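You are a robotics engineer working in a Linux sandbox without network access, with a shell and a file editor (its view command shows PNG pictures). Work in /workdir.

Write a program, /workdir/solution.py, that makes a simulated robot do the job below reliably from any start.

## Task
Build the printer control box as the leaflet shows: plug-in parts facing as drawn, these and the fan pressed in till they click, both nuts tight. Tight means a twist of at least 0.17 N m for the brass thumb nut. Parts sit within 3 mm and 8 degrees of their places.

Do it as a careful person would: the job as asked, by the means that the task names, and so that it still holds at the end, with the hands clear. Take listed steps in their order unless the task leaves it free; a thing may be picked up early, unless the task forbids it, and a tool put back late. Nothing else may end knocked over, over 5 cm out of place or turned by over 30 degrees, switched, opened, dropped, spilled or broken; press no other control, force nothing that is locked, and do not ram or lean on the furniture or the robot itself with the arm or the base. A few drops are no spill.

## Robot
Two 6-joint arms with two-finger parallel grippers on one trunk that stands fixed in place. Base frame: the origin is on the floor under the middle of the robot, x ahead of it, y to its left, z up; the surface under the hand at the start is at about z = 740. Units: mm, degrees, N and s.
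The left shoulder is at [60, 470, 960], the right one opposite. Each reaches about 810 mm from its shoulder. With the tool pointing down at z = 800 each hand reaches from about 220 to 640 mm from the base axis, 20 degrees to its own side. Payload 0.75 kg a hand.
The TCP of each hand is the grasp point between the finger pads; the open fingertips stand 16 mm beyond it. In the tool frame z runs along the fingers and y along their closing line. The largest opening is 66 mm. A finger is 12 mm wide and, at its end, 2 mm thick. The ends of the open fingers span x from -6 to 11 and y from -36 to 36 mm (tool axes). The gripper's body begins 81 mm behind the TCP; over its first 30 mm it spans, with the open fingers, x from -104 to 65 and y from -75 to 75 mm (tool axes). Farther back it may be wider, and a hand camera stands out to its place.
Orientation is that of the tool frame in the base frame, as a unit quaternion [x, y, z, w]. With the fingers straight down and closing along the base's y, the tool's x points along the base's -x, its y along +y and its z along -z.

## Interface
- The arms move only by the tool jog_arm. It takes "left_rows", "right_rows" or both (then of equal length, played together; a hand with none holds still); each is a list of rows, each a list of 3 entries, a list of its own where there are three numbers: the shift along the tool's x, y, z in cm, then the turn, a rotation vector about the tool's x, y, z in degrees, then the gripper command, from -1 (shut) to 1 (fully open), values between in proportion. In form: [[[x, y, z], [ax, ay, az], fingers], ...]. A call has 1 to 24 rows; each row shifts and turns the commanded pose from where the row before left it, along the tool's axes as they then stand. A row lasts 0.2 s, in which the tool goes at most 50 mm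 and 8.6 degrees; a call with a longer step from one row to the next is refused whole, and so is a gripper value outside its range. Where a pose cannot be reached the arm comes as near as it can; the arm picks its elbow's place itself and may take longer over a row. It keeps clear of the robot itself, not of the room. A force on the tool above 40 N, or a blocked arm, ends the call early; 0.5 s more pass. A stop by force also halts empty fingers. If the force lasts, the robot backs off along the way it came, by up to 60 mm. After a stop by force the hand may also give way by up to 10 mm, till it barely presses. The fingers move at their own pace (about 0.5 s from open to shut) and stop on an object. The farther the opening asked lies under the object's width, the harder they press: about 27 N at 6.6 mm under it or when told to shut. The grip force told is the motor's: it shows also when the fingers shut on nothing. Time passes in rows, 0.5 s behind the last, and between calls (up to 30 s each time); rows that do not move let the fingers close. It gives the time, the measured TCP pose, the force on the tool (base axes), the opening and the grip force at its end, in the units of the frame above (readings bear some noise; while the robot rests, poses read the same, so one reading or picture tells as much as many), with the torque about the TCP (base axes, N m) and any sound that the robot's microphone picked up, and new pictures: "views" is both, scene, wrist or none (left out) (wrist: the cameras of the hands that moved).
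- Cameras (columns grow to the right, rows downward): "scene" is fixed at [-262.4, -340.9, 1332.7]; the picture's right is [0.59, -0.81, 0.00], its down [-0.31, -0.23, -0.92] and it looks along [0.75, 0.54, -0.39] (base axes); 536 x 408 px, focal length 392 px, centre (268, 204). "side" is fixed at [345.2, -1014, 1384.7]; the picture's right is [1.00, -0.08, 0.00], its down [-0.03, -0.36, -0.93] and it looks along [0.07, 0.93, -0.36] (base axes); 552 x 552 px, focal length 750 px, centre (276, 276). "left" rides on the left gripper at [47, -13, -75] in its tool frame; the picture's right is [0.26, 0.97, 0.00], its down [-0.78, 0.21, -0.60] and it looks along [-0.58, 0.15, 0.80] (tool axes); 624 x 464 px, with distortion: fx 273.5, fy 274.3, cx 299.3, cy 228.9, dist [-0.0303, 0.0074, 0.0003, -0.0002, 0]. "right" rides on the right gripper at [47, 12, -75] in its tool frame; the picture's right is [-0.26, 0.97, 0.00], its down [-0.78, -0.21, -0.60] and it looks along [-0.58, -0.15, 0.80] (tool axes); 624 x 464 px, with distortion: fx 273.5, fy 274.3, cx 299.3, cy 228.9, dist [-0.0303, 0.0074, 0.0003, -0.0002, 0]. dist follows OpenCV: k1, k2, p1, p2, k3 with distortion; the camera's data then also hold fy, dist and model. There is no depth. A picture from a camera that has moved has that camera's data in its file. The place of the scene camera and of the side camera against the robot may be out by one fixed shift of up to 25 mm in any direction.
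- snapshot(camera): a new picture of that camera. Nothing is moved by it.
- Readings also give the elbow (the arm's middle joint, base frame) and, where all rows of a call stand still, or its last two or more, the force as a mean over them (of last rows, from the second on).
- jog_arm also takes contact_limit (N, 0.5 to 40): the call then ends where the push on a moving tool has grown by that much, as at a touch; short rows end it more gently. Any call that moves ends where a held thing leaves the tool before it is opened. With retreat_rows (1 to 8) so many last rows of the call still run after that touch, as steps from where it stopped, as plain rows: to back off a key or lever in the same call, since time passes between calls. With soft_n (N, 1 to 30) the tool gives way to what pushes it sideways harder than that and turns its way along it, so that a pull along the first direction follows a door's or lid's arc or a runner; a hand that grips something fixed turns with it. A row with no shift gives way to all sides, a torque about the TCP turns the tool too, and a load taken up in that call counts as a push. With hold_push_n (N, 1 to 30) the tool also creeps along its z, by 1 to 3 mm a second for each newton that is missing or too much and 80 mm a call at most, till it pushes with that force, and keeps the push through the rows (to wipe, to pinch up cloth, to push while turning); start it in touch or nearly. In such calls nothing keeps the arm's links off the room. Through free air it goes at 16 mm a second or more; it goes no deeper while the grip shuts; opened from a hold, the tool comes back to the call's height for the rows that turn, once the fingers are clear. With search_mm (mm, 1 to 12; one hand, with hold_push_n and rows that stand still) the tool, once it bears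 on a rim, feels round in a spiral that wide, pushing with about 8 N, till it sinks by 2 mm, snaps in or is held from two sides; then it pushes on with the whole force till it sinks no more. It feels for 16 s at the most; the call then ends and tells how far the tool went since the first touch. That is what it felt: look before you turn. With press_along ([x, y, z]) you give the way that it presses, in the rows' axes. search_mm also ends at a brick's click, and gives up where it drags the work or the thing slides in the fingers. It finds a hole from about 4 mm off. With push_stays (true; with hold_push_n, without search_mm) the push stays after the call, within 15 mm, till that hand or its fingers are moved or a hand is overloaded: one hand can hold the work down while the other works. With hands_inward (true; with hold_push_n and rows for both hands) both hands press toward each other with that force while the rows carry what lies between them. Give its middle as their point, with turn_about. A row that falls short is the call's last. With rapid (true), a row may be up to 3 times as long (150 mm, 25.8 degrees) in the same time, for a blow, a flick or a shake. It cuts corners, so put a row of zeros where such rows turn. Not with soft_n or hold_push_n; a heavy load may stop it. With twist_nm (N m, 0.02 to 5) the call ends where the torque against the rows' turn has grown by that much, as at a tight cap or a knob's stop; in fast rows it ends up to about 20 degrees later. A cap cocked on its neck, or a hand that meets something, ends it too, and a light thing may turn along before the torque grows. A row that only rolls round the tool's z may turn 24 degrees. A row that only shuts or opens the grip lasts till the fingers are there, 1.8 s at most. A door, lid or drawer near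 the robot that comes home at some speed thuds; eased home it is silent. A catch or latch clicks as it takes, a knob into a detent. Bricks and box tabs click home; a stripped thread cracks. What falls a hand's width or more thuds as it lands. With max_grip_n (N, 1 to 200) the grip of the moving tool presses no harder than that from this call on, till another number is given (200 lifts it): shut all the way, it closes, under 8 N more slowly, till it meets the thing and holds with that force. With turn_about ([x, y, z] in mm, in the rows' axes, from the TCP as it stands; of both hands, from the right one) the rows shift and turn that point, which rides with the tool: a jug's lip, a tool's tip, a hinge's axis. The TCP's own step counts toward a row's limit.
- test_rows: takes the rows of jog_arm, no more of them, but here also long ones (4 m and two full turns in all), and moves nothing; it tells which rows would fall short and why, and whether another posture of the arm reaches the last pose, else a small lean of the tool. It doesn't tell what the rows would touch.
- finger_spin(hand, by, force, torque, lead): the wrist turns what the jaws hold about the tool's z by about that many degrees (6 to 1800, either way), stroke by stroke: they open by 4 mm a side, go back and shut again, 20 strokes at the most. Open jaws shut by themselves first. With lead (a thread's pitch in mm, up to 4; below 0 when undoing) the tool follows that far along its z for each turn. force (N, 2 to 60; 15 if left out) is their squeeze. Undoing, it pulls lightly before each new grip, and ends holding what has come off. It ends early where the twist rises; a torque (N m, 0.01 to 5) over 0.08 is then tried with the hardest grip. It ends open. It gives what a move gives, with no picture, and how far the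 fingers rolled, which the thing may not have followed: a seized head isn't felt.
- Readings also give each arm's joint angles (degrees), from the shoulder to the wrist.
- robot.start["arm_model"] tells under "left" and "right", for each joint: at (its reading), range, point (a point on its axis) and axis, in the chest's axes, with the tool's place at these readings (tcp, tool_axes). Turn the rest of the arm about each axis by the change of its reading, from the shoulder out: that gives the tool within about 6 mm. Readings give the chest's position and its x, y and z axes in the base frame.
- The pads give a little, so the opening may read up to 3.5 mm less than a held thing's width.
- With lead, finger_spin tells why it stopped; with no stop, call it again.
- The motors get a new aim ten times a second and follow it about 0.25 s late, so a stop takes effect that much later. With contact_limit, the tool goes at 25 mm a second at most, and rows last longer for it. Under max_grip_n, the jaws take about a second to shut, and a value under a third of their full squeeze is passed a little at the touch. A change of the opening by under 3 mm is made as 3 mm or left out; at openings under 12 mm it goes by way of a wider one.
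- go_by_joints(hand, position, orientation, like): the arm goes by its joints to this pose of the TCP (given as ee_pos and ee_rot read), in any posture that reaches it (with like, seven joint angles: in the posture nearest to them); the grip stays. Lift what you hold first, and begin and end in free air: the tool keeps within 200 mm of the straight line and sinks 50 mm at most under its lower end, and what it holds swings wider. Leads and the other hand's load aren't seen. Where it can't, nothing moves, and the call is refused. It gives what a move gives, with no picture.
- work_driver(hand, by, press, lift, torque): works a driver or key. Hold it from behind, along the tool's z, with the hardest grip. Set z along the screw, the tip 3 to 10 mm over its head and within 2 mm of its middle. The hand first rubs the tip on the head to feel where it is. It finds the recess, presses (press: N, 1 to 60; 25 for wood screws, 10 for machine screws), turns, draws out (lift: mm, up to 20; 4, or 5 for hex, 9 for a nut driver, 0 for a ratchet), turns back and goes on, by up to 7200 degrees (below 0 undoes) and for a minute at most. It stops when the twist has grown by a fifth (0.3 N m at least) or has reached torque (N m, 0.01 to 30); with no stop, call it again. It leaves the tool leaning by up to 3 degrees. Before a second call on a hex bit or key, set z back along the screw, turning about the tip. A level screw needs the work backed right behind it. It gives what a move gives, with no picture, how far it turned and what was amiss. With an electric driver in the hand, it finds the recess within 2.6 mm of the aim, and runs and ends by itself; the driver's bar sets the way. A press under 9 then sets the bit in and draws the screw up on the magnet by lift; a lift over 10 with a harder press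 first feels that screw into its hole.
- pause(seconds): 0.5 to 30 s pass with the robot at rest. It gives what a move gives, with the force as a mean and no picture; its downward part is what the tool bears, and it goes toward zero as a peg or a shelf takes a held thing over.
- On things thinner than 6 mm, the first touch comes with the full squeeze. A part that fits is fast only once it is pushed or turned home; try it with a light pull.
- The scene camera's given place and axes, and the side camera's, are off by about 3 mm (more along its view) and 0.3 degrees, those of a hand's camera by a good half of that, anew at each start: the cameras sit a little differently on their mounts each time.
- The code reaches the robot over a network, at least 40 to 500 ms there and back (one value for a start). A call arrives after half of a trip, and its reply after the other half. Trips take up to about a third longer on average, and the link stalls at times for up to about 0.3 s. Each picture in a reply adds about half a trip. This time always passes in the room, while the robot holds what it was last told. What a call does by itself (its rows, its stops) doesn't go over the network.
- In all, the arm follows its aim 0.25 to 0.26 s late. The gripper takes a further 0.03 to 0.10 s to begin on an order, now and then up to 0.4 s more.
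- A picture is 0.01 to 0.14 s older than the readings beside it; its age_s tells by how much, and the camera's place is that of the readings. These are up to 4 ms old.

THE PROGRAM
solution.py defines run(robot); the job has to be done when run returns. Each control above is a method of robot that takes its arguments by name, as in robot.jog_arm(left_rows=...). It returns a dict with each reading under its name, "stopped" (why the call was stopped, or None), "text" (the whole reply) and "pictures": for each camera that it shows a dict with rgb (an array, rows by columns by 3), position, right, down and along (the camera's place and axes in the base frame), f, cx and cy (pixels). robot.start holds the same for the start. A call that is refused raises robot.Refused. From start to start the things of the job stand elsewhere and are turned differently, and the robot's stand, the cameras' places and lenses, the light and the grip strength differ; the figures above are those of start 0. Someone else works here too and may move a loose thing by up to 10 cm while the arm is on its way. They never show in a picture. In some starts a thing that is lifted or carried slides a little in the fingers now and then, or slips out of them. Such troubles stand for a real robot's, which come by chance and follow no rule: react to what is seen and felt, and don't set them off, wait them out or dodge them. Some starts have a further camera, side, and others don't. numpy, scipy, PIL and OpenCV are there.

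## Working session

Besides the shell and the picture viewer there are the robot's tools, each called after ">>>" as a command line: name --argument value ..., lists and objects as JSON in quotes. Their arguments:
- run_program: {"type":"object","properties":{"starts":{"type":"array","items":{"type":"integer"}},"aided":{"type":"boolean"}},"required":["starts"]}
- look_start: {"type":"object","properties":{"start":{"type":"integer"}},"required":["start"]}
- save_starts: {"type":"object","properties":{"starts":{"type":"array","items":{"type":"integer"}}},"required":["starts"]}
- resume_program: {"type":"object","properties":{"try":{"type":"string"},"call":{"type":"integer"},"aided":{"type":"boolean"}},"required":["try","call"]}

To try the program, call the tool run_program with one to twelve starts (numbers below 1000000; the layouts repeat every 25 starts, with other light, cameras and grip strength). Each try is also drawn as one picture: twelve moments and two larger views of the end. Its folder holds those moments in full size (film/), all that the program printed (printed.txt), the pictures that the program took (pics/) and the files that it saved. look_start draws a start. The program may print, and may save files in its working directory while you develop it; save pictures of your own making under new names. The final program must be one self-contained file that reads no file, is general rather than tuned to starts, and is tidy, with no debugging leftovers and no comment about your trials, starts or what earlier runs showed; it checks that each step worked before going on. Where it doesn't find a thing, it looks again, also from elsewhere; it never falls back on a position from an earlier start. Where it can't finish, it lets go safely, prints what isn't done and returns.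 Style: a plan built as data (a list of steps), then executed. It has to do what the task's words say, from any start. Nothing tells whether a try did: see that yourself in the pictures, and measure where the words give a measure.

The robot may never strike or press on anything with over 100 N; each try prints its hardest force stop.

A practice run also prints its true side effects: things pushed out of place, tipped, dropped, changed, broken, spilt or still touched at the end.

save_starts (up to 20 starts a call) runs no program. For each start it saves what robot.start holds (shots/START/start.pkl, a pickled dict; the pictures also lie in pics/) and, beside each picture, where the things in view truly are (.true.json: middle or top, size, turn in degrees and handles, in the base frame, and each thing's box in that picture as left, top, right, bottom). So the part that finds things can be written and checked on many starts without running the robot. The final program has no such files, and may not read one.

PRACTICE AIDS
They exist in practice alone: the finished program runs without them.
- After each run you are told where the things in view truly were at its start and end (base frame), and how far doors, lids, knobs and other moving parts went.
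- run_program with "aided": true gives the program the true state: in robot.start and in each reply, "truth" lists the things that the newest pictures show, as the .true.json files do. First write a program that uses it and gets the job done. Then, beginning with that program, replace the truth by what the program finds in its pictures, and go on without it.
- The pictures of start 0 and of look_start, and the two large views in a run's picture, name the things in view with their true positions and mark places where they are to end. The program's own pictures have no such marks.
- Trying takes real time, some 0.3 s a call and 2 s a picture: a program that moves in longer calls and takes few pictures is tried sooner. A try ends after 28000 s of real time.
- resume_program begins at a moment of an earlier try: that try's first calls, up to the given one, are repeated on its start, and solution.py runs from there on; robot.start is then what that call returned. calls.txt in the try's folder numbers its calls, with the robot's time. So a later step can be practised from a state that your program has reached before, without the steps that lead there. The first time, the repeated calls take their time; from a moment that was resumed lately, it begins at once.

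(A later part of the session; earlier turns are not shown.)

```bash
cd /workdir; cat src/i_planner.py; cat exp/dev.py; cat mk.sh lg.sh sm.py
```

```text
# ---------------------------------------------------------------- choosing grasps

PINCH = np.array([3.9, 0.0, 12.0])
STEEPEST_LEAN = 55.0
HOVER = 28.0

# Where each thing can be pinched: heading of the closing line, the point between the fingers, width, and a cost.
PINCHES = {
    "case": [(90, (0, -56, 10), 3, 0)],
    "main board": [(90, (0, 0, 10), 14, 0), (0, (0, 0, 10), 26, 0.3)],
    "hood": [(0, (0, 0, 39), 46.6, 0), (90, (0, 0, 39), 46.6, 0)],
    "driver": [(90, (0, 0, 11.8), 21, 0), (0, (0, 1, 11.8), 15, 0.3)],
    "radio": [(0, (0, 0, 17), 21, 0), (90, (0, 0, 28), 1.7, 2)],
    "red fuse": [(90, (0, 0, 14), 19, 0), (0, (0, 0, 14), 5, 0.5)],
    "blue fuse": [(90, (0, 0, 14), 19, 0), (0, (0, 0, 14), 5, 0.5)],
    "green plug": [(90, (0, 0, 14.5), 12, 0), (0, (0, 0, 14.5), 21, 0)],
    "orange plug": [(90, (0, 0, 14.5), 12, 0), (0, (0, 0, 14.5), 12, 0)],
    "nut": [(closing, (0, 0, 8), 23.6, 0) for closing in range(15, 180, 30)],
    "fan": [(0, (0, 0, 16), 40, 0), (90, (0, 0, 16), 40, 0)],
}
# The tilts about x and y in which a part stays when it is set down on its way, each with a cost.
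RESTS = {
    "driver": {(0, 0): 0, (0, 95): 0.5, (0, -95): 0.5, (-94, 0): 0.5, (123, 0): 0.5, (180, 0): 1},
    "radio": {(0, 0): 5, (90, 0): 1, (-90, 0): 1},
    "red fuse": {(0, 0): 7, (0, 90): 0.5, (0, -90): 0.5},
    "blue fuse": {(0, 0): 7, (0, 90): 0.5, (0, -90): 0.5},
    "green plug": {(0, 0): 0, (90, 0): 0.5, (-90, 0): 0.5, (0, 90): 1, (0, -90): 1},
    "orange plug": {(0, 0): 0, (90, 0): 0.5, (-90, 0): 0.5, (0, 90): 0.5, (0, -90): 0.5},
    "nut": {(0, 0): 0, (90, 0): 3, (-90, 0): 3},
    "fan": {(0, 0): 0, (90, 0): 1, (-90, 0): 1, (0, 90): 1, (0, -90): 1},
}
# The tilts from which a part that is let go rights itself.
SELF_RIGHTING = {"driver": [(0, 7), (0, -7), (15, 0), (28, 0), (-15, 0)],
                 "green plug": [(7, 0), (-7, 0), (0, 20), (0, -20)], "orange plug": [(7, 0), (-7, 0), (0, 9), (0, -9)]}
Way = namedtuple("Way", "hand grasp opening width start goal rest")


@functools.lru_cache(maxsize=None)
def grasps(kind):
    """Tool poses in a thing's frame, with the width that each grips and its cost."""
    pinch = PINCH * (kind != "nut", 1, 1)
    table = [(pose(point) @ turn(z=closing - 90) @ turn(y=lean) @ DOWN @ turn(z=side) @ pose(-pinch), width, cost)
             for closing, point, width, cost in PINCHES[kind] for lean in range(-180, 180, 5) for side in (0, 180)]
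    return [np.array(column) for column in zip(*table)]


def lean_of(tools):
    return angle(tools[..., :3, 2], -UP)


def way_out(tool):
    """The direction nearest to upward in which open fingers slide off what lies between them."""
    return unit(UP - tool[:3, 1] * tool[2, 1])


def posture_costs(hand, tools):
    """What it costs to work with the tool at each of these poses; infinite where the arm cannot."""
    q, lean = hand.chain.solve(tools), lean_of(tools)
    spare = np.minimum(q - JOINT_RANGE[0], JOINT_RANGE[1] - q).min(-1)
    corners = np.concatenate([box("black", *spans)[1] for spans in GRIPPER_BLOCKS])
    lowest = (tools[..., 2, :3] @ corners.T).min(-1) + tools[..., 2, 3]
    possible = (spare > 2) & (lean < STEEPEST_LEAN) & (lowest > BENCH + 4) & hand.reaches(shift(z=HOVER + 10) @ tools)
    return np.where(possible, (lean / 45) ** 2 + 0.15 * np.maximum(10 - spare, 0), np.inf)


def seating_costs(hand, kind, tools):
    """A part is best built in with the tool upright and the camera above it; a nut only so."""
    sight = angle(tools[..., :3, :3] @ (hand.camera.mount[:3, 3] - PINCH), UP)
    costs = (lean_of(tools) / 30) ** 2 + np.maximum(sight - 40, 0) / 10
    return np.where(lean_of(tools) < (4 if kind == "nut" else 90), costs, np.inf)


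class Planner:
    """Chooses the hand and the grasp that take a thing to its goal, at once or by way of a rest."""

    def __init__(self, bench, hands):
        self.bench, self.hands = bench, hands

    def room(self, thing, T, tool, opening):
        """The least spare room round the hand at this pose, with the thing at T."""
        points, needs = hand_points(round(opening))
        points = carry(tool, points)
        room = np.minimum(self.bench.room(points, [thing]), thing.shape.distance(carry(inverse(T), points), FAR) + 1)
        return (room - needs).min()

    def fit_in(self, thing, T, grasp, width):
        """How the fingers get round a thing at T: cost, the grasp raised off the ground, and the opening."""
        tool, options = T @ grasp, [(np.inf, grasp, width)]
        out = way_out(tool)
        lowest_tip = carry(tool, [(-1, 0, 16.6), (8.8, 0, 16.6)]) @ out
        depth = (carry(T, thing.shape.corners) @ out).max() - lowest_tip.min()
        for play, cost in ((11, 0), (6, 1)):
            for rise in np.arange(0, min(depth - 3, 7), 0.75):
                if self.room(thing, T, pose(rise * out) @ tool, width + play) > 0:
                    room = min(self.room(thing, T, pose((rise + up) * out) @ tool, width + play) for up in (3.5, 12))
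                    if room > 0:
                        options.append((cost + max(3 - room, 0) + 0.1 * rise,
                                        inverse(T) @ pose(rise * out) @ tool, width + play))
                    break
            if options[-1][0] < 1:
                break
        return min(options, key=lambda option: option[0])

    def free_spots(self, thing, near, keep_off=None):
        """Level places with room all round, on the bench or on a flat top, that lie near these points."""
        cells, spots, rooms = GROUND[::3, ::3].reshape(-1, 2), [], []
        tops = [(board, 8) for board in self.bench.all("module board", "hood board")]
        tops += [(hood, 33) for hood in self.bench.all("hood") if hood.seat is not None]
        radius = thing.shape.half.max() + 4
        ring = prism("black", 0, 0, [0], 1)[1]
        for top, height in [(None, 0)] + tops:
            inside = top.covers(cells, -radius) if top else cells[:, 0] > self.bench.front + 35
            points = np.c_[cells, np.full(len(cells), top.T[2, 3] + height if top else BENCH)][inside]
            points = points[np.min([norm(points - point) for point in near], axis=0) < 260]
            clear = [self.bench.room((points[:, None] + reach * ring + 3 * UP).reshape(-1, 3), [thing]).reshape(-1, 12).min(1) > 1
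                     for reach in radius * np.array([0.4, 0.8, 1.2, 1.6, 2.0, 2.4])]
            spots.append(points)
            rooms.append(np.cumprod(clear, axis=0).sum(0))
        spots, rooms = np.concatenate(spots), np.concatenate(rooms)
        usable = (rooms >= 3) & (keep_off.shape.distance(spots, FAR) > radius + 10 if keep_off else True)
        spots, rooms, chosen = spots[usable], rooms[usable], []
        stretches = [np.maximum(norm(spots[:, :2] - hand.chain.shoulder[:2]) - 560, 0) for hand in self.hands]
        for point, stretch in itertools.product(near, stretches + [np.maximum(*stretches)]):
            chosen.append(np.argmin(norm(spots - point) + 3 * stretch - 30 * rooms))
        return spots[sorted(set(chosen))]

    def rests(self, thing, spots):
        """How a part can be set down at these places: its pose when let go, its pose at rest, and a cost."""
        def standing(tilt):
            T = turn(*tilt) @ pose(-thing.shape.middle)
            return shift(z=-carry(T, thing.shape.corners)[:, 2].min()) @ T

        choices = [(standing(tilt), standing(tilt), cost) for tilt, cost in RESTS.get(thing.kind, {}).items()]
        choices += [(standing(tilt), pose(), 1.0) for tilt in SELF_RIGHTING.get(thing.kind, [])]
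        places = [pose(spot) @ turn(z=yaw) for spot in spots for yaw in range(0, 360, 30)]
        return [(place @ let_go, place @ at_rest, 1.5 + cost + norm(place[:3, 3] - thing.middle) / 400)
                for place in places for let_go, at_rest, cost in choices]

    def let_go_cost(self, thing, T, grasp, width):
        low, high = (self.room(thing, T, shift(z=up) @ T @ grasp, width + 5) for up in (0.5, 4))
        return max(3 - high, 0) if low > 0 else np.inf

    def reach_down(self, tools, opening):
        """The hand, and the one of these tool poses, that is easiest to work in and has room above it."""
        points, needs = hand_points(opening)
        costs = np.array([posture_costs(hand, tools) + seating_costs(hand, None, tools)
                          + norm(tools[:, :3, 3] - hand.chain.shoulder) / 300 for hand in self.hands])
        for h, k in zip(*np.unravel_index(np.argsort(costs, axis=None), costs.shape)):
            if costs[h, k] < np.inf and (self.bench.room(carry(shift(z=2) @ tools[k], points)) > needs).all():
                return self.hands[h], tools[k]
        raise Trouble("no hand reaches into the box there")

    def way(self, thing, goals, keep_off=None):
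        """The first move of the cheapest chain that takes a thing to one of the goals, or with none, to any rest.

        A stop is the thing's pose, a goal or a rest; it has a pose of arrival and one of departure. A grasp's
        room at a pose is worked out only once the cheapest chain passes there.
        """
        tools, widths, own_costs = grasps(thing.kind)
        stops = [(thing.T, thing.T, np.inf)] + [(goal, goal, 0) for goal in goals]
        stops += self.rests(thing, self.free_spots(thing, [stop[0][:3, 3] for stop in stops[:2]], keep_off))
        arrivals, departures, stays = (np.array(column) for column in zip(*stops))
        poses, index = np.unique(np.r_[arrivals, departures].round(6), axis=0, return_inverse=True)
        come, go = index.reshape(2, -1)
        ends = np.arange(len(goals) or len(stops) - 1) + 1
        costs = np.array([posture_costs(hand, poses[:, None] @ tools) for hand in self.hands]) + own_costs / 2
        costs[:, go[0]] += sum(3 * (angle(tools[:, :3, 0], tried[:3, 0]) < 20) for tried in thing.tried)
        if goals:
            costs[:, come[ends]] += [seating_costs(hand, thing.kind, arrivals[ends, None] @ tools) for hand in self.hands]
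        checked = {}
        while True:
            values, onward = np.full(len(stops), np.inf), []
            for _ in range(4):
                values[ends] = 0
                onward.append(costs[:, come] + (stays + values)[:, None])
                values = (costs + onward[-1].min(1, keepdims=True)).min((0, 2))[go]
            if values[0] == np.inf:
                raise Trouble("no hand can get a grip on the %s" % thing.kind)
            chain, here = [], 0
            while here not in ends:
                totals = onward.pop()
                h, k = np.unravel_index((costs[:, go[here]] + totals.min(1)).argmin(), costs[:, 0].shape)
                chain.append((h, k, here, totals[h, :, k].argmin()))
                here = chain[-1][3]
            unchecked = {(one, k) for _, k, a, b in chain for one in (go[a], come[b])} - set(checked)
            if not unchecked:
                h, k, _, stop = chain[0]
                log('way', thing.kind, int(angle(thing.T[:3, 2], UP)), values[0], [(self.hands[h].name, int(widths[k]), int(lean_of(departures[a] @ tools[k])), int(lean_of(arrivals[b] @ tools[k])), arrivals[b, :3, 3].astype(int).tolist(), int(angle(arrivals[b, :3, 2], UP))) for h, k, a, b in chain], len(checked))  # dev
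                return Way(self.hands[h], *checked[go[0], k][1:], widths[k], thing.T, arrivals[stop],
                           None if goals and stop in ends else departures[stop])
            for one, k in unchecked:
                if goals and one in come[ends]:
                    checked[one, k] = [self.let_go_cost(thing, poses[one], tools[k], widths[k])]
                else:
                    checked[one, k] = self.fit_in(thing, poses[one], tools[k], widths[k])
                costs[:, one, k] += checked[one, k][0]


# ---- development wrapper
import pickle,time,traceback
np.set_printoptions(suppress=True,linewidth=200,precision=1)
LOG=None
def log(*a):
    s=' '.join(f'{v:.2f}' if isinstance(v,(float,np.floating)) else ' '.join(str(v).split()).replace('[ ','[') for v in a)
    print(f'#{Recorder.n}',s,file=LOG,flush=True)
def brief(T): return f'{T[:3,3]} r{rotvec(T)}'
class Recorder:
    n=0; truth=None
    def __init__(s,robot):
        s.robot=robot; s.start=robot.start; s.Refused=robot.Refused; s.f=open('calls.pkl','wb'); s.keep('start',{},robot.start)
    def keep(s,name,k,r):
        r=dict(r); r['pictures']={c:{a:b for a,b in p.items() if a!='rgb'} for c,p in (r.get('pictures') or {}).items()}
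        if r.get('truth'): Recorder.truth=r['truth']
        if r.get('stopped'): log('!! STOPPED',r['stopped'])
        pickle.dump((name,k,r,{a.name:(np.array(a.command),np.array(a.offsets)) for a in ARMS}),s.f); s.f.flush()
        ex=[l for l in r['text'].split('\n') if not l.startswith(('left_','right_','time','chest')) and 'joints allow' not in l and 'stops so far' not in l and 'picture' not in l and l not in('','taken')]
        if ex and name!='start': log('!!',ex)
    def __getattr__(s,name):
        def call(**k):
            if Recorder.n>CFG.get('cap',3000): raise RuntimeError('call cap')
            try: r=getattr(s.robot,name)(**k)
            except s.Refused as e: log('REFUSED',name,e); raise
            Recorder.n+=1; s.keep(name,k,r); return r
        return call
ARMS=[]
_init=Arm.__init__
def _i(s,*a): _init(s,*a); ARMS.append(s)
Arm.__init__=_i
_run=run
def run(robot):
    global LOG
    LOG=open('log.txt','w'); t=time.time(); rec=Recorder(robot); CFG.update(eval(open('/workdir/cfg.txt').read()))
    if robot.start['time']>0:
        src=CFG['from']; first=pickle.load(open(f'/workdir/runs/{src[0]}/start.pkl','rb')); rec.start={**first,**robot.pause(seconds=.5),'pictures':first['pictures']}; Recorder.n+=1; rec.keep('pause',{},rec.start)
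    else: CFG['from']=None
    pickle.dump(rec.start,open('start.pkl','wb'))
    try: _run(rec)
    except Exception: log(traceback.format_exc()[-900:]); print('CRASH')
    save('end',False)
    log('real',time.time()-t,'cpu',time.process_time())
STATE=[]
KINDN={'motor driver':'driver','radio module':'radio','red blade fuse':'red fuse','blue blade fuse':'blue fuse','green terminal plug':'green plug','orange terminal plug':'orange plug','brass thumb nut':'nut','case fan':'fan','main board':'main board','control case':'case','case hood':'hood','module board':'module board','hood board':'hood board'}
def save(tag,shots=True):
    f=STATE[0]; T=f.bench.things
    d=dict(n=Recorder.n,things=[{k:v for k,v in vars(t).items() if k!='shape'} for t in T],obst=[o.shape.solids[0][1] for o in f.bench.obstacles],front=f.bench.front,
      hands=[dict(offsets=h.offsets,command=h.command,jaws=h.jaws,mount=h.camera.mount,gain=h.camera.gain,reading=h.reading,held=T.index(h.held) if h.held in T else None,grip=h.grip) for h in f.hands],
      shots=[(f.hands.index(s.hand),cv2.imencode('.png',s.image)[1],s.reading,s.opening) for s in f.shots] if shots else [],extra=STATE[1:])
    pickle.dump(d,open(f'state_{tag}.pkl','wb'))
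def restore(f,path):
    d=pickle.load(open(path,'rb')); b=f.bench; b.front=d['front']; b.obstacles=[obstacle(c) for c in d['obst']]; b.things=[]
    for t in d['things']: b.things.append(Thing(t['kind'],t['T'])); vars(b.things[-1]).update(t)
    for h,e in zip(f.hands,d['hands']):
        h.offsets,h.command,h.jaws,h.camera.mount,h.camera.gain,h.grip=[e[k] for k in('offsets','command','jaws','mount','gain','grip')]; h.held=None if e['held'] is None else b.things[e['held']]
    f.shots=[Shot(f.hands[k],cv2.imdecode(im,1),q,o) for k,im,q,o in d['shots']]
    return d
def report(bench):
    log('front',bench.front,[h.offsets for h in ARMS])
    for t in bench.things: log(t.kind,t.middle,'yaw',round(heading(t.T[:3,0])),'tilt',round(angle(t.T[:3,2],UP)),'up',t.T[2,:3])
CFG={}
def skip(b,number):
    src=CFG['from']
    if not STATE:
        STATE.extend([b.finder,{}])
        if src:
            d=restore(b.finder,f'/workdir/runs/{src[0]}/state_{src[1]}.pkl'); b.bench.one('case').seat=pose()
            if d['extra']: vars(b).update(d['extra'][0])
        if CFG.get('exec'): exec(open('/workdir/'+CFG['exec']).read(),{**globals(),'b':b})
    if CFG.get('exec'): return True
    STATE[1]={k:v for k,v in vars(b).items() if k in('case_home',)}
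    if src and number<src[2] or number in CFG.get('skip',()): return True
    if number<=CFG.get('last',99)+1: save(number,number<=1); log('== STEP',number,PLAN[number].words)
    return number>CFG.get('last',99)
LAST={}
_shoot=Hand.shoot
def _s(h): LAST[h.name]=_shoot(h); return LAST[h.name]
Hand.shoot=_s
def dump(tag,hand,thing,fit):
    s=LAST[hand.name]; v=hand.chain.forward(s.reading+hand.offsets)
    with open('fits.pkl','ab') as f: pickle.dump(dict(n=Recorder.n,tag=tag,hand=hand.name,kind=thing.kind,T=fit.T,tool=v,mount=hand.camera.mount,gain=hand.camera.gain,opening=s.opening,edges=fit.edges,png=cv2.imencode('.jpg',s.image,[1,98,cv2.IMWRITE_JPEG_SAMPLING_FACTOR,cv2.IMWRITE_JPEG_SAMPLING_FACTOR_444])[1]),f)

def true_gap(thing,seat,case):
    L=Recorder.truth or []; C=[t for t in L if t['name']==('main board' if seat[2,3]<14 and thing.kind in SMALL else 'control case')] or [t for t in L if t['name']=='case hood']; M=[t for t in L if KINDN.get(t['name'])==thing.kind]
    if not C or not M: return None
    T=shift(*C[0]['centre'][:2],740)@turn(z=C[0]['yaw'])@seat; m=carry(T,thing.shape.middle); t=min(M,key=lambda t:norm(t['centre']-m))
    return f"{t['centre']-m} yaw{wrap(t['yaw']-heading(T[:3,0])):.0f} tilt{t['tilt']} case{[int(v) for v in C[0]['centre'][:2]]}{C[0]['yaw']:.0f}"
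#!/bin/bash
# mk.sh [experiment file] : development build ; mk.sh final : final build
cd /workdir
if [ "$1" = final ]; then cat src/*.py | grep -v '# dev$' > solution.py; else cat src/*.py $1 exp/dev.py > solution.py; fi
python3 -m py_compile solution.py
#!/bin/bash
# lg.sh RUN from to [exclude regex]
awk -v a=$2 -v b=$3 '{n=substr($1,2)+0} n>=a&&n<=b' /workdir/runs/$1/log.txt | grep -Ev "${4:- sink | reach | pressed }" | sed 's/\[-\?0\. -\?0\. -\?0\. -\?0\. -\?0\. -\?0\. *\]/=/' | cut -c1-${5:-190}
import sys,glob,re
for run in sys.argv[1:]:
  for d in sorted(glob.glob(f'/workdir/runs/{run}')):
    print('\n##',d.split('/')[-1],end=''); cur=[]; head=''
    def flush():
        s=' '.join(cur)
        if re.search('[A-Z]{3}|thud|crack|xx',s): print('\n'+head,s,end='')
    for l in open(d+'/log.txt'):
        w=l.split(); n=w[0]
        if w[1]=='==': flush(); head=f'{n} s{w[3]} '+' '.join(w[6:8]); cur=[]
        elif w[1]=='way': cur.append('w'+str(l.count("('")))
        elif w[1]=='entered': cur.append('x' if float(re.search(r'\] (\S+) left',l)[1])<(1.8 if 'board' not in l and 'hood' not in l else 5) else 'ok')
        elif w[1]=='TROUBLE': cur.append(f'{n}TRB:'+' '.join(w[2:]).replace('the ','')+';')
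        elif 'heard' in l: cur.append(re.search("heard: ([^']*)",l)[1]+('' if 'snap' in l else n))
        elif 'STOPPED' in l and 'torque grew' not in l: cur.append(n+'STOP:'+('force' if 'force' in l else l.split(':',1)[-1][:40].strip()))
        elif 'REFUSED' in l: cur+=['REF']*('REF' not in cur)
        elif 'Error' in l: cur.append('ERR'+l[-150:])
        if cur[-2:]==['x','x'] or len(cur)>1 and cur[-1]=='x' and cur[-2].startswith('xx'): cur[-2:]=[cur[-2]+'x']
    flush()
print()
```

```bash
cd /workdir; cat src/b_vision.py src/d_camera.py
```

```text
# ---------------------------------------------------------------- pictures and shapes

# Each material's spread of tint and its colours from shade to glare, with the bench balanced to BENCH_COLOUR.
BENCH_COLOUR = np.array([190.0, 155.0, 110.0])
PALETTE = {
    "wood": (0.02, "50381f 805f3d 9c7b50 b49060 b8966b c09f76 caac85 dcc098"),
    "fibre": (0.02, "44301e 63462d 7a5e44 815f41 8b6a4b 9d7852 a9845d b8956f"),
    "black": (0.03, "090807 101710 1d150f 1e1b19 1c2019 332f2c 383028 45403b 534f4b 6b665e 737373 908d8e"),
    "grey": (0.025, "6b5e50 837360 8d8b8f be9f91 baab96 bdb09f b8b0aa 9a9488 dcd0c0 f5ecdd"),
    "blue": (0.06, "0b131e 0a1931 0c2232 222837 162e51 283e61 2d548d 465c80 4775ac 7798ba 2c62b4 a0c0e8"),
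    "purple": (0.07, "2c1830 38184c 523565 6a5376 5f2d8c"),
    "red": (0.06, "53140e 461910 ae2c23 a3372d 994136 c83028 d87068"),
    "green": (0.042, "294521 323f1f 46874a 4c844b 658a58 60945c 4ca856 80c084"),
    "circuit": (0.04, "182c1a 26502f 315938 3a553a 496045 6b7c63 3c7448"),
    "orange": (0.055, "4f1f08 76330c 6f3719 a1501f b16030 dc7430 e89058"),
    "brass": (0.04, "3d2b0f 583a14 6e420f 7a5925 98701c ae8639 c8a352 e9cc84 fbe6a0 fff6c0"),
}
COLOUR = {name: k for k, name in enumerate([*PALETTE, "steel"])}


def colour_table():
    """For every colour, in steps of four levels: the chance of each material. Steel may mirror anything."""
    def features(rgb, width):
        r, g, b = np.log(rgb + 20.0).T
        return np.c_[(r - g) / width, (b - g) / width, (r + g + b) / 0.55].astype(np.float32)

    densities = []
    for width, codes in PALETTE.values():
        grid = features(np.indices((64, 64, 64)).reshape(3, -1).T * 4 + 2, width)
        swatches = features(np.reshape(list(bytes.fromhex(codes)), (-1, 3)), width)
        densities.append(np.mean([(1 + norm(grid - one) ** 2 / 6) ** -4.5 for one in swatches], axis=0) / width ** 2)
    densities = np.array(densities).T
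    shares = densities * [0.4 if name in ("wood", "fibre") else 0.05 for name in PALETTE]
    chances = densities / (densities + shares.sum(1, keepdims=True) - shares + 1e-3)
    steel = np.maximum(chances[:, COLOUR["grey"]], 0.6 - 0.4 * chances[:, COLOUR["black"]])
    return np.c_[chances, steel].astype(np.float32)


CHANCES = colour_table()


class Shape:
    """A thing made of convex solids, each given as (colour, corner points)."""

    def __init__(self, solids, spacing=1.0):
        self.solids = solids  # dev
        self.faces, self.first_faces, normals, colours, edges = [], [], [], [], {}
        for number, (colour, corners) in enumerate(solids):
            self.first_faces.append(len(self.faces))
            planes = ConvexHull(corners).equations
            for plane in planes[np.unique(np.round(planes, 4) + 0.0, axis=0, return_index=True)[1]]:
                ring = np.flatnonzero(np.abs(corners @ plane[:3] + plane[3]) < 0.02)
                spokes = corners[ring] - corners[ring].mean(0)
                ring = ring[np.argsort(np.arctan2(spokes @ np.cross(plane[:3], spokes[0]), spokes @ spokes[0]))]
                for a, b in zip(ring, np.roll(ring, -1)):
                    edge = edges.setdefault((number, min(a, b), max(a, b)), [corners[a], corners[b]])
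                    edge.append(len(self.faces))
                self.faces.append(corners[ring])
                normals.append(plane[:3])
                colours.append(COLOUR[colour])
        self.normals, self.colours = np.array(normals), np.array(colours)
        self.anchors = np.array([face[0] for face in self.faces])
        self.corners = np.concatenate(self.faces)
        self.starts = np.cumsum([0] + [len(face) for face in self.faces])
        points, tangents, sides = [], [], []
        for a, b, *pair in edges.values():
            count = int(round(norm(b - a) / spacing))
            for k in range(count):
                points.append(a + (b - a) * (k + 0.5) / count)
                tangents.append(unit(b - a))
                sides.append((pair[0], pair[-1]))
        self.points, self.tangents, self.sides = np.array(points), np.array(tangents), np.array(sides)
        self.middle = (self.corners.min(0) + self.corners.max(0)) / 2
        self.half = np.ptp(self.corners, axis=0) / 2

    def distance(self, points, far):
        """How far at least each point is from the shape (below zero: inside), up to `far`."""
        distances = np.full(len(points), float(far))
        near = np.flatnonzero((np.abs(points - self.middle) < self.half + far).all(1))
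        if len(near):
            heights = self.normals @ points[near].T - np.sum(self.normals * self.anchors, axis=1)[:, None]
            distances[near] = np.min([faces.max(0) for faces in np.split(heights, self.first_faces[1:])], axis=0)
        return np.minimum(distances, far)


def box(colour, x, y, z):
    """A block from its three ranges; a single number is a width about zero."""
    spans = [(-s / 2, s / 2) if np.isscalar(s) else s for s in (x, y, z)]
    return colour, np.array(list(itertools.product(*spans)), float)


def prism(colour, x, y, z, radius, sides=12):
    angles = 2 * np.pi * np.arange(sides) / sides
    return colour, np.array([(x + radius * np.cos(a), y + radius * np.sin(a), h) for a in angles for h in z])


def frame(colour, x, y, z, length, width, wall):
    """Four walls round a pocket of this length and width."""
    a, b = length / 2, width / 2
    return ([box(colour, sorted((x + s * a, x + s * (a + wall))), (y - b - wall, y + b + wall), z) for s in (-1, 1)]
            + [box(colour, (x - a, x + a), sorted((y + s * b, y + s * (b + wall))), z) for s in (-1, 1)])


class Lens:
    def __init__(self, picture):
        self.height, self.width = picture["rgb"].shape[:2]
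        self.focal = np.array([picture["f"], picture.get("fy", picture["f"])])
        self.centre = np.array([picture["cx"], picture["cy"]])
        matrix = np.array([[self.focal[0], 0, self.centre[0]], [0, self.focal[1], self.centre[1]], [0, 0, 1]])
        self.maps = cv2.initUndistortRectifyMap(matrix, np.array(picture.get("dist", np.zeros(5)), float), None,
                                                matrix, (self.width, self.height), cv2.CV_32FC1)
        self.rays = self.ray(np.dstack(np.meshgrid(np.arange(self.width), np.arange(self.height)))).astype(np.float32)

    def straighten(self, rgb):
        return cv2.remap(rgb, *self.maps, cv2.INTER_CUBIC, borderMode=cv2.BORDER_REPLICATE)

    def project(self, points):
        return points[..., :2] / np.maximum(points[..., 2:], 5.0) * self.focal + self.centre

    def ray(self, pixels):
        flat = (np.asarray(pixels) - self.centre) / self.focal
        return np.concatenate([flat, np.ones_like(flat[..., :1])], axis=-1)

    def render(self, shape, T):
        """Nearness (1 / depth) and face number (-1 for none) at each pixel; T is in the camera's frame."""
        nearness = np.zeros((self.height, self.width), np.float32)
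        faces = np.full(nearness.shape, -1, np.int16)
        pixels = self.project(carry(T, shape.corners))
        normals = shape.normals @ T[:3, :3].T
        offsets = np.sum(normals * carry(T, shape.anchors), axis=1)
        low = np.maximum(np.floor(np.minimum.reduceat(pixels, shape.starts[:-1])), 0).astype(int)
        high = np.minimum(np.maximum.reduceat(pixels, shape.starts[:-1]) + 2, (self.width, self.height)).astype(int)
        for k in np.flatnonzero((offsets < -0.5) & (high > low).all(1)):
            window = np.s_[low[k, 1]:high[k, 1], low[k, 0]:high[k, 0]]
            inside = np.zeros(faces[window].shape, np.uint8)
            ring = pixels[shape.starts[k]:shape.starts[k + 1]] - low[k]
            cv2.fillConvexPoly(inside, np.round(ring * 16).astype(np.int32), 1, shift=4)
            near = self.rays[window] @ (normals[k] / offsets[k]).astype(np.float32)
            front = (inside > 0) & (near > nearness[window])
            nearness[window][front] = near[front]
            faces[window][front] = k
        return nearness, faces


def sample(image, pixels, mode=cv2.INTER_LINEAR):
    pixels = np.asarray(pixels, np.float32)
    return cv2.remap(image, pixels[..., 0], pixels[..., 1], mode, borderMode=cv2.BORDER_REPLICATE)


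def widen(mask, by):
    return cv2.dilate(mask.astype(np.uint8), cv2.getStructuringElement(cv2.MORPH_ELLIPSE, (2 * by + 1,) * 2)) > 0


def spread(position, rotation):
    """A pose covariance from standard deviations, each one number or three."""
    return np.diag(np.r_[np.ones(3) * position, np.ones(3) * rotation] ** 2)


def turned(covariance, T):
    both = np.kron(np.eye(2), T[:3, :3])
    return both @ covariance @ both.T


def about(covariance, pivot):
    """The covariance of a pose whose turns go about a point this far from its origin."""
    lever = np.eye(6)
    lever[:3, 3:] = np.radians(np.cross(np.eye(3), pivot))
    return lever @ covariance @ lever.T


class Fit:
    """A pose, its covariance, and how well the picture bears it out."""

    def __init__(self, T, covariance, edges=0.0, colours=0.0, area=0):
        self.T, self.covariance = T, covariance
        self.edges, self.colours, self.area = edges, colours, area

    def moved(self, by):
        return Fit(by @ self.T, turned(self.covariance, by), self.edges, self.colours, self.area)

    @property
    def merit(self):
        return (self.colours - 0.35) * self.area * (0.3 + self.edges)


class View:
    """One picture of a hand camera. Poses go in and out in the frame that `camera` is given in."""

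    def __init__(self, lens, rgb, camera, hidden):
        self.lens, self.camera, self.hidden = lens, camera, hidden
        self.image = cv2.GaussianBlur(rgb.astype(np.float32), (0, 0), 0.6)
        level = np.clip(self.image / 4, 0, 63).astype(np.int32)
        self.chance = CHANCES[level @ np.array([64 * 64, 64, 1], np.int32)]

    def pixels(self, points):
        return self.lens.project(carry(inverse(self.camera), points))

    def on_level(self, pixels, height):
        rays = self.lens.ray(pixels) @ self.camera[:3, :3].T
        return self.camera[:3, 3] + rays * (height - self.camera[2, 3]) / np.minimum(rays[..., 2:], -1e-3)

    def shows(self, pixels, margin=3):
        size = np.array([self.lens.width, self.lens.height])
        spots = np.clip(np.round(pixels).astype(int), 0, size - 1)
        return ((pixels > margin) & (pixels < size - 1 - margin)).all(-1) & ~self.hidden[spots[..., 1], spots[..., 0]]

    def backdrop(self, things):
        """The nearness and the material (-1 for none) that these things give each pixel."""
        nearness, colours = np.zeros(self.hidden.shape, np.float32), np.full(self.hidden.shape, -1)
        for thing in things:
            near, faces = self.lens.render(thing.shape, inverse(self.camera) @ thing.T)
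            front = near > nearness
            nearness[front], colours[front] = near[front], thing.shape.colours[faces[front]]
        return nearness, colours

    def past(self, things, margin=3):
        """This view without the pixels that these things cover."""
        view = copy.copy(self)
        view.hidden = self.hidden | widen(self.backdrop(things)[1] >= 0, margin)
        return view

    def share(self, shape, T):
        """How much of the shape lies in the free part of the picture."""
        return self.shows(self.pixels(carry(T, shape.points))).mean()

    def outline(self, shape, local):
        """The edge points in sight, their pixels and normals, and the faces on their two sides."""
        nearness, faces = self.lens.render(shape, local)
        points = carry(local, shape.points)
        pixels = self.lens.project(points)
        along = self.lens.project(points + 0.1 * shape.tangents @ local[:3, :3].T) - pixels
        normals = unit(along[:, ::-1] * (1, -1))
        beside = pixels[:, None] + normals[:, None] * [[-1.3], [1.3]]
        flanks = sample(faces, beside, cv2.INTER_NEAREST)
        a, b = flanks.T
        seen = (self.shows(pixels) & (flanks[:, :, None] == shape.sides[:, None]).any((1, 2))
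                & (sample(nearness, beside, cv2.INTER_NEAREST).min(1) * (points[:, 2] - 1) < 1)
                & ((np.minimum(a, b) < 0) | (shape.colours[a] != shape.colours[b])
                   | (np.sum(shape.normals[a] * shape.normals[b], axis=1) < 0.8)))
        return shape.points[seen], pixels[seen], normals[seen], flanks[seen]

    def colour_borders(self, pixels, normals, colours, reach):
        """How far along each normal the first colour gives way to the second (-1: anything else)."""
        steps = np.arange(-reach - 2.5, reach + 3)
        spots = np.round(pixels[:, None] + normals[:, None] * steps[:, None]).astype(int)
        rows, columns = np.clip(spots[..., 1], 0, self.lens.height - 1), np.clip(spots[..., 0], 0, self.lens.width - 1)
        a, b = (self.chance[rows, columns, side[:, None]] for side in colours.T)
        contrast = np.where(colours[:, :1] < 0, 1 - b, a) - np.where(colours[:, 1:] < 0, 1 - a, b)
        response = np.lib.stride_tricks.sliding_window_view(contrast, 6, axis=1) @ (np.array([1, 2, 2, -2, -2, -1]) / 10)
        offsets = np.arange(-reach, reach + 1)
        best = np.argmax(response * np.exp(-0.5 * (offsets / reach) ** 2), axis=1)
        strength = np.clip(2 * response[np.arange(len(best)), best] - 0.3, 0, 1)
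        return offsets[best], strength

    def sharp_borders(self, pixels, normals, reach):
        """How far along each normal the nearest clear edge lies, to a fraction of a pixel."""
        steps = np.arange(-reach - 1, reach + 1.1, 0.5)
        profile = sample(self.image, pixels[:, None] + normals[:, None] * steps[:, None])
        profile = profile ** 2 / (2 * profile.mean(1, keepdims=True) + 1)
        slope = norm(profile[:, 2:] - profile[:, :-2])
        before, here, after = slope[:, :-2], slope[:, 1:-1], slope[:, 2:]
        peaks = (here > before) & (here >= after)
        best = np.argmax(peaks * np.minimum(here, 30) * np.exp(-0.5 * (steps[2:-2] / reach) ** 2), axis=1)
        before, here, after, found = (v[np.arange(len(best)), best] for v in (before, here, after, peaks))
        offsets = steps[2:-2][best] + 0.25 * (before - after) / np.minimum(before - 2 * here + after, -1e-3)
        return offsets * found, np.clip((here - 3) / 8, 0, 1) * found

    def agreement(self, shape, T):
        """The share of the thing's pixels that have the right colour, and their number."""
        faces = self.lens.render(shape, inverse(self.camera) @ T)[1]
        rows, columns = np.nonzero((faces >= 0) & ~self.hidden)
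        if not len(rows):
            return 0.0, 0
        return float(self.chance[rows, columns, shape.colours[faces[rows, columns]]].mean()), len(rows)

    def halo(self, shape, T, colours):
        """How much of these colours shows in a band round the thing."""
        inside = self.lens.render(shape, inverse(self.camera) @ T)[1] >= 0
        band = widen(inside, 8) & ~widen(inside, 3) & ~self.hidden
        return self.chance[band][:, colours].max(-1).sum() / (band.sum() + 1)

    def fit(self, shape, T, covariance, reaches=(8, 5, 3, 2, 2), start=None):
        """Slides the shape onto the picture: first by colours, at two pixels and less by edges."""
        back = inverse(self.camera)
        expected, prior = back @ T, np.linalg.inv(turned(covariance, back))
        local = expected if start is None else back @ start
        for reach in reaches:
            points, pixels, normals, flanks = self.outline(shape, local)
            if len(points) < 12:
                return Fit(T, covariance)
            if reach > 2:
                colours = np.where(flanks < 0, -1, shape.colours[flanks])
                offsets, strength = self.colour_borders(pixels, normals, colours, reach)
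            else:
                offsets, strength = self.sharp_borders(pixels, normals, reach)
            targets = pixels + normals * offsets[:, None]
            worth, outward = 12 / np.sqrt(len(points)), (flanks < 0) @ np.array([-1.0, 1.0])
            for round_ in range(4):
                seen = carry(local, points)
                misses = np.sum((targets - self.lens.project(seen)) * normals, axis=1)
                push = normals * self.lens.focal / seen[:, 2:]
                push = np.c_[push, -np.sum(push * seen[:, :2], axis=1) / seen[:, 2]]
                J = np.c_[push, np.radians(np.cross(seen - local[:3, 3], push))]
                weights = worth * strength / (1 + (misses * (1 + round_) / reach) ** 2)
                # Blur may swell or shrink the whole outline a little, which says nothing of the pose.
                swell = weights * outward
                weighted = J.T * weights - np.outer(J.T @ swell, swell) / (swell @ outward + 12)
                knowledge = weighted @ J + prior
                local = nudge(local, np.linalg.solve(knowledge, weighted @ misses + prior @ gap(local, expected)))
        edges = float(np.mean(strength * (np.abs(misses) < 0.8)))
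        return Fit(local, np.linalg.inv(knowledge), edges,
                   *self.agreement(shape, self.camera @ local)).moved(self.camera)


# ---------------------------------------------------------------- the hand cameras

FULL_OPENING = 66.0


class Camera:
    """A hand camera: where it sits on the tool, its white balance and what the fingers hide."""

    def __init__(self, picture, tool):
        self.lens = Lens(picture)
        self.told_mount = inverse(tool) @ self.told_pose(picture)
        self.mount = self.told_mount.copy()
        self.gain = np.ones(3)

    @staticmethod
    def told_pose(picture):
        u, _, v = np.linalg.svd(np.array([picture["right"], picture["down"], picture["along"]]).T)
        return pose(picture["position"], u @ v)

    def finger_pixels(self, points, opening, side):
        return self.lens.project(carry(inverse(self.mount), (points + (0, opening / 2, 0)) * (1, side, 1)))

    def hidden(self, opening):
        mask = np.zeros((self.lens.height, self.lens.width), np.uint8)
        for side, hull in itertools.product((-1, 1), FINGER_HULLS):
            corners = np.round(self.finger_pixels(hull, opening, side)).astype(np.int32)
            cv2.fillConvexPoly(mask, cv2.convexHull(corners), 1)
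        return widen(mask, 3)

    def calibrate(self, images, opening):
        """Finds the true mount from the outline of the dark fingers, which stand alike in all images."""
        lines = [np.linspace(a, b, count + 4)[2:-2] for a, b, count in FINGER_EDGES]
        points = np.concatenate(lines)
        ahead = np.concatenate([line + 0.1 * unit(line[1] - line[0]) for line in lines])
        mean = np.mean(images, axis=0) * self.gain
        silhouette = np.clip(mean[..., [0, 0, 0]], 75, 110)
        for reach in (16, 12, 8, 4, 2, 2):
            view = View(self.lens, silhouette if reach > 2 else mean, self.mount, None)
            rows, borders = [], []
            for side in (-1, 1):
                pixels = self.finger_pixels(points, opening, side)
                normals = unit((self.finger_pixels(ahead, opening, side) - pixels)[:, ::-1] * (1, -1))
                inward = self.finger_pixels(np.array([[3.0, 4.0, -5.0]]), opening, side) - pixels
                normals *= -np.sign(np.sum(normals * inward, axis=1))[:, None]
                borders.append(view.sharp_borders(pixels, normals, reach))
                moved = [self.finger_pixels(points - step * (1, side, 1), opening, side) for step in np.eye(3)]
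                rows.append(np.sum((moved - pixels) * normals, axis=2).T)
            J, (miss, strength) = np.concatenate(rows), np.concatenate(borders, axis=1)
            step = np.zeros(3)
            for round_ in range(5):
                weight = strength / (1 + ((miss - J @ step) * (1 + round_) / reach) ** 2)
                step = np.linalg.solve(J.T @ (J * weight[:, None]) + np.eye(3), J.T @ (weight * miss))
            self.mount[:3, 3] += step

    def balance(self, images):
        """Sets the white balance by the bench, which is the commonest colour in these images."""
        pixels = np.concatenate([image[~self.hidden(FULL_OPENING)][::7] for image in images]) + 1.0
        tints = np.log(pixels[:, ::2] / pixels[:, 1:2])
        middle = np.log(BENCH_COLOUR[::2] / BENCH_COLOUR[1])
        for width in (0.25, 0.15, 0.1, 0.07, 0.05, 0.05, 0.05):
            bench = (norm(tints - middle) < width) & (pixels[:, 0] > 80)
            middle = tints[bench].mean(0)
        self.gain = BENCH_COLOUR / np.percentile(pixels[bench], 70, axis=0)
```

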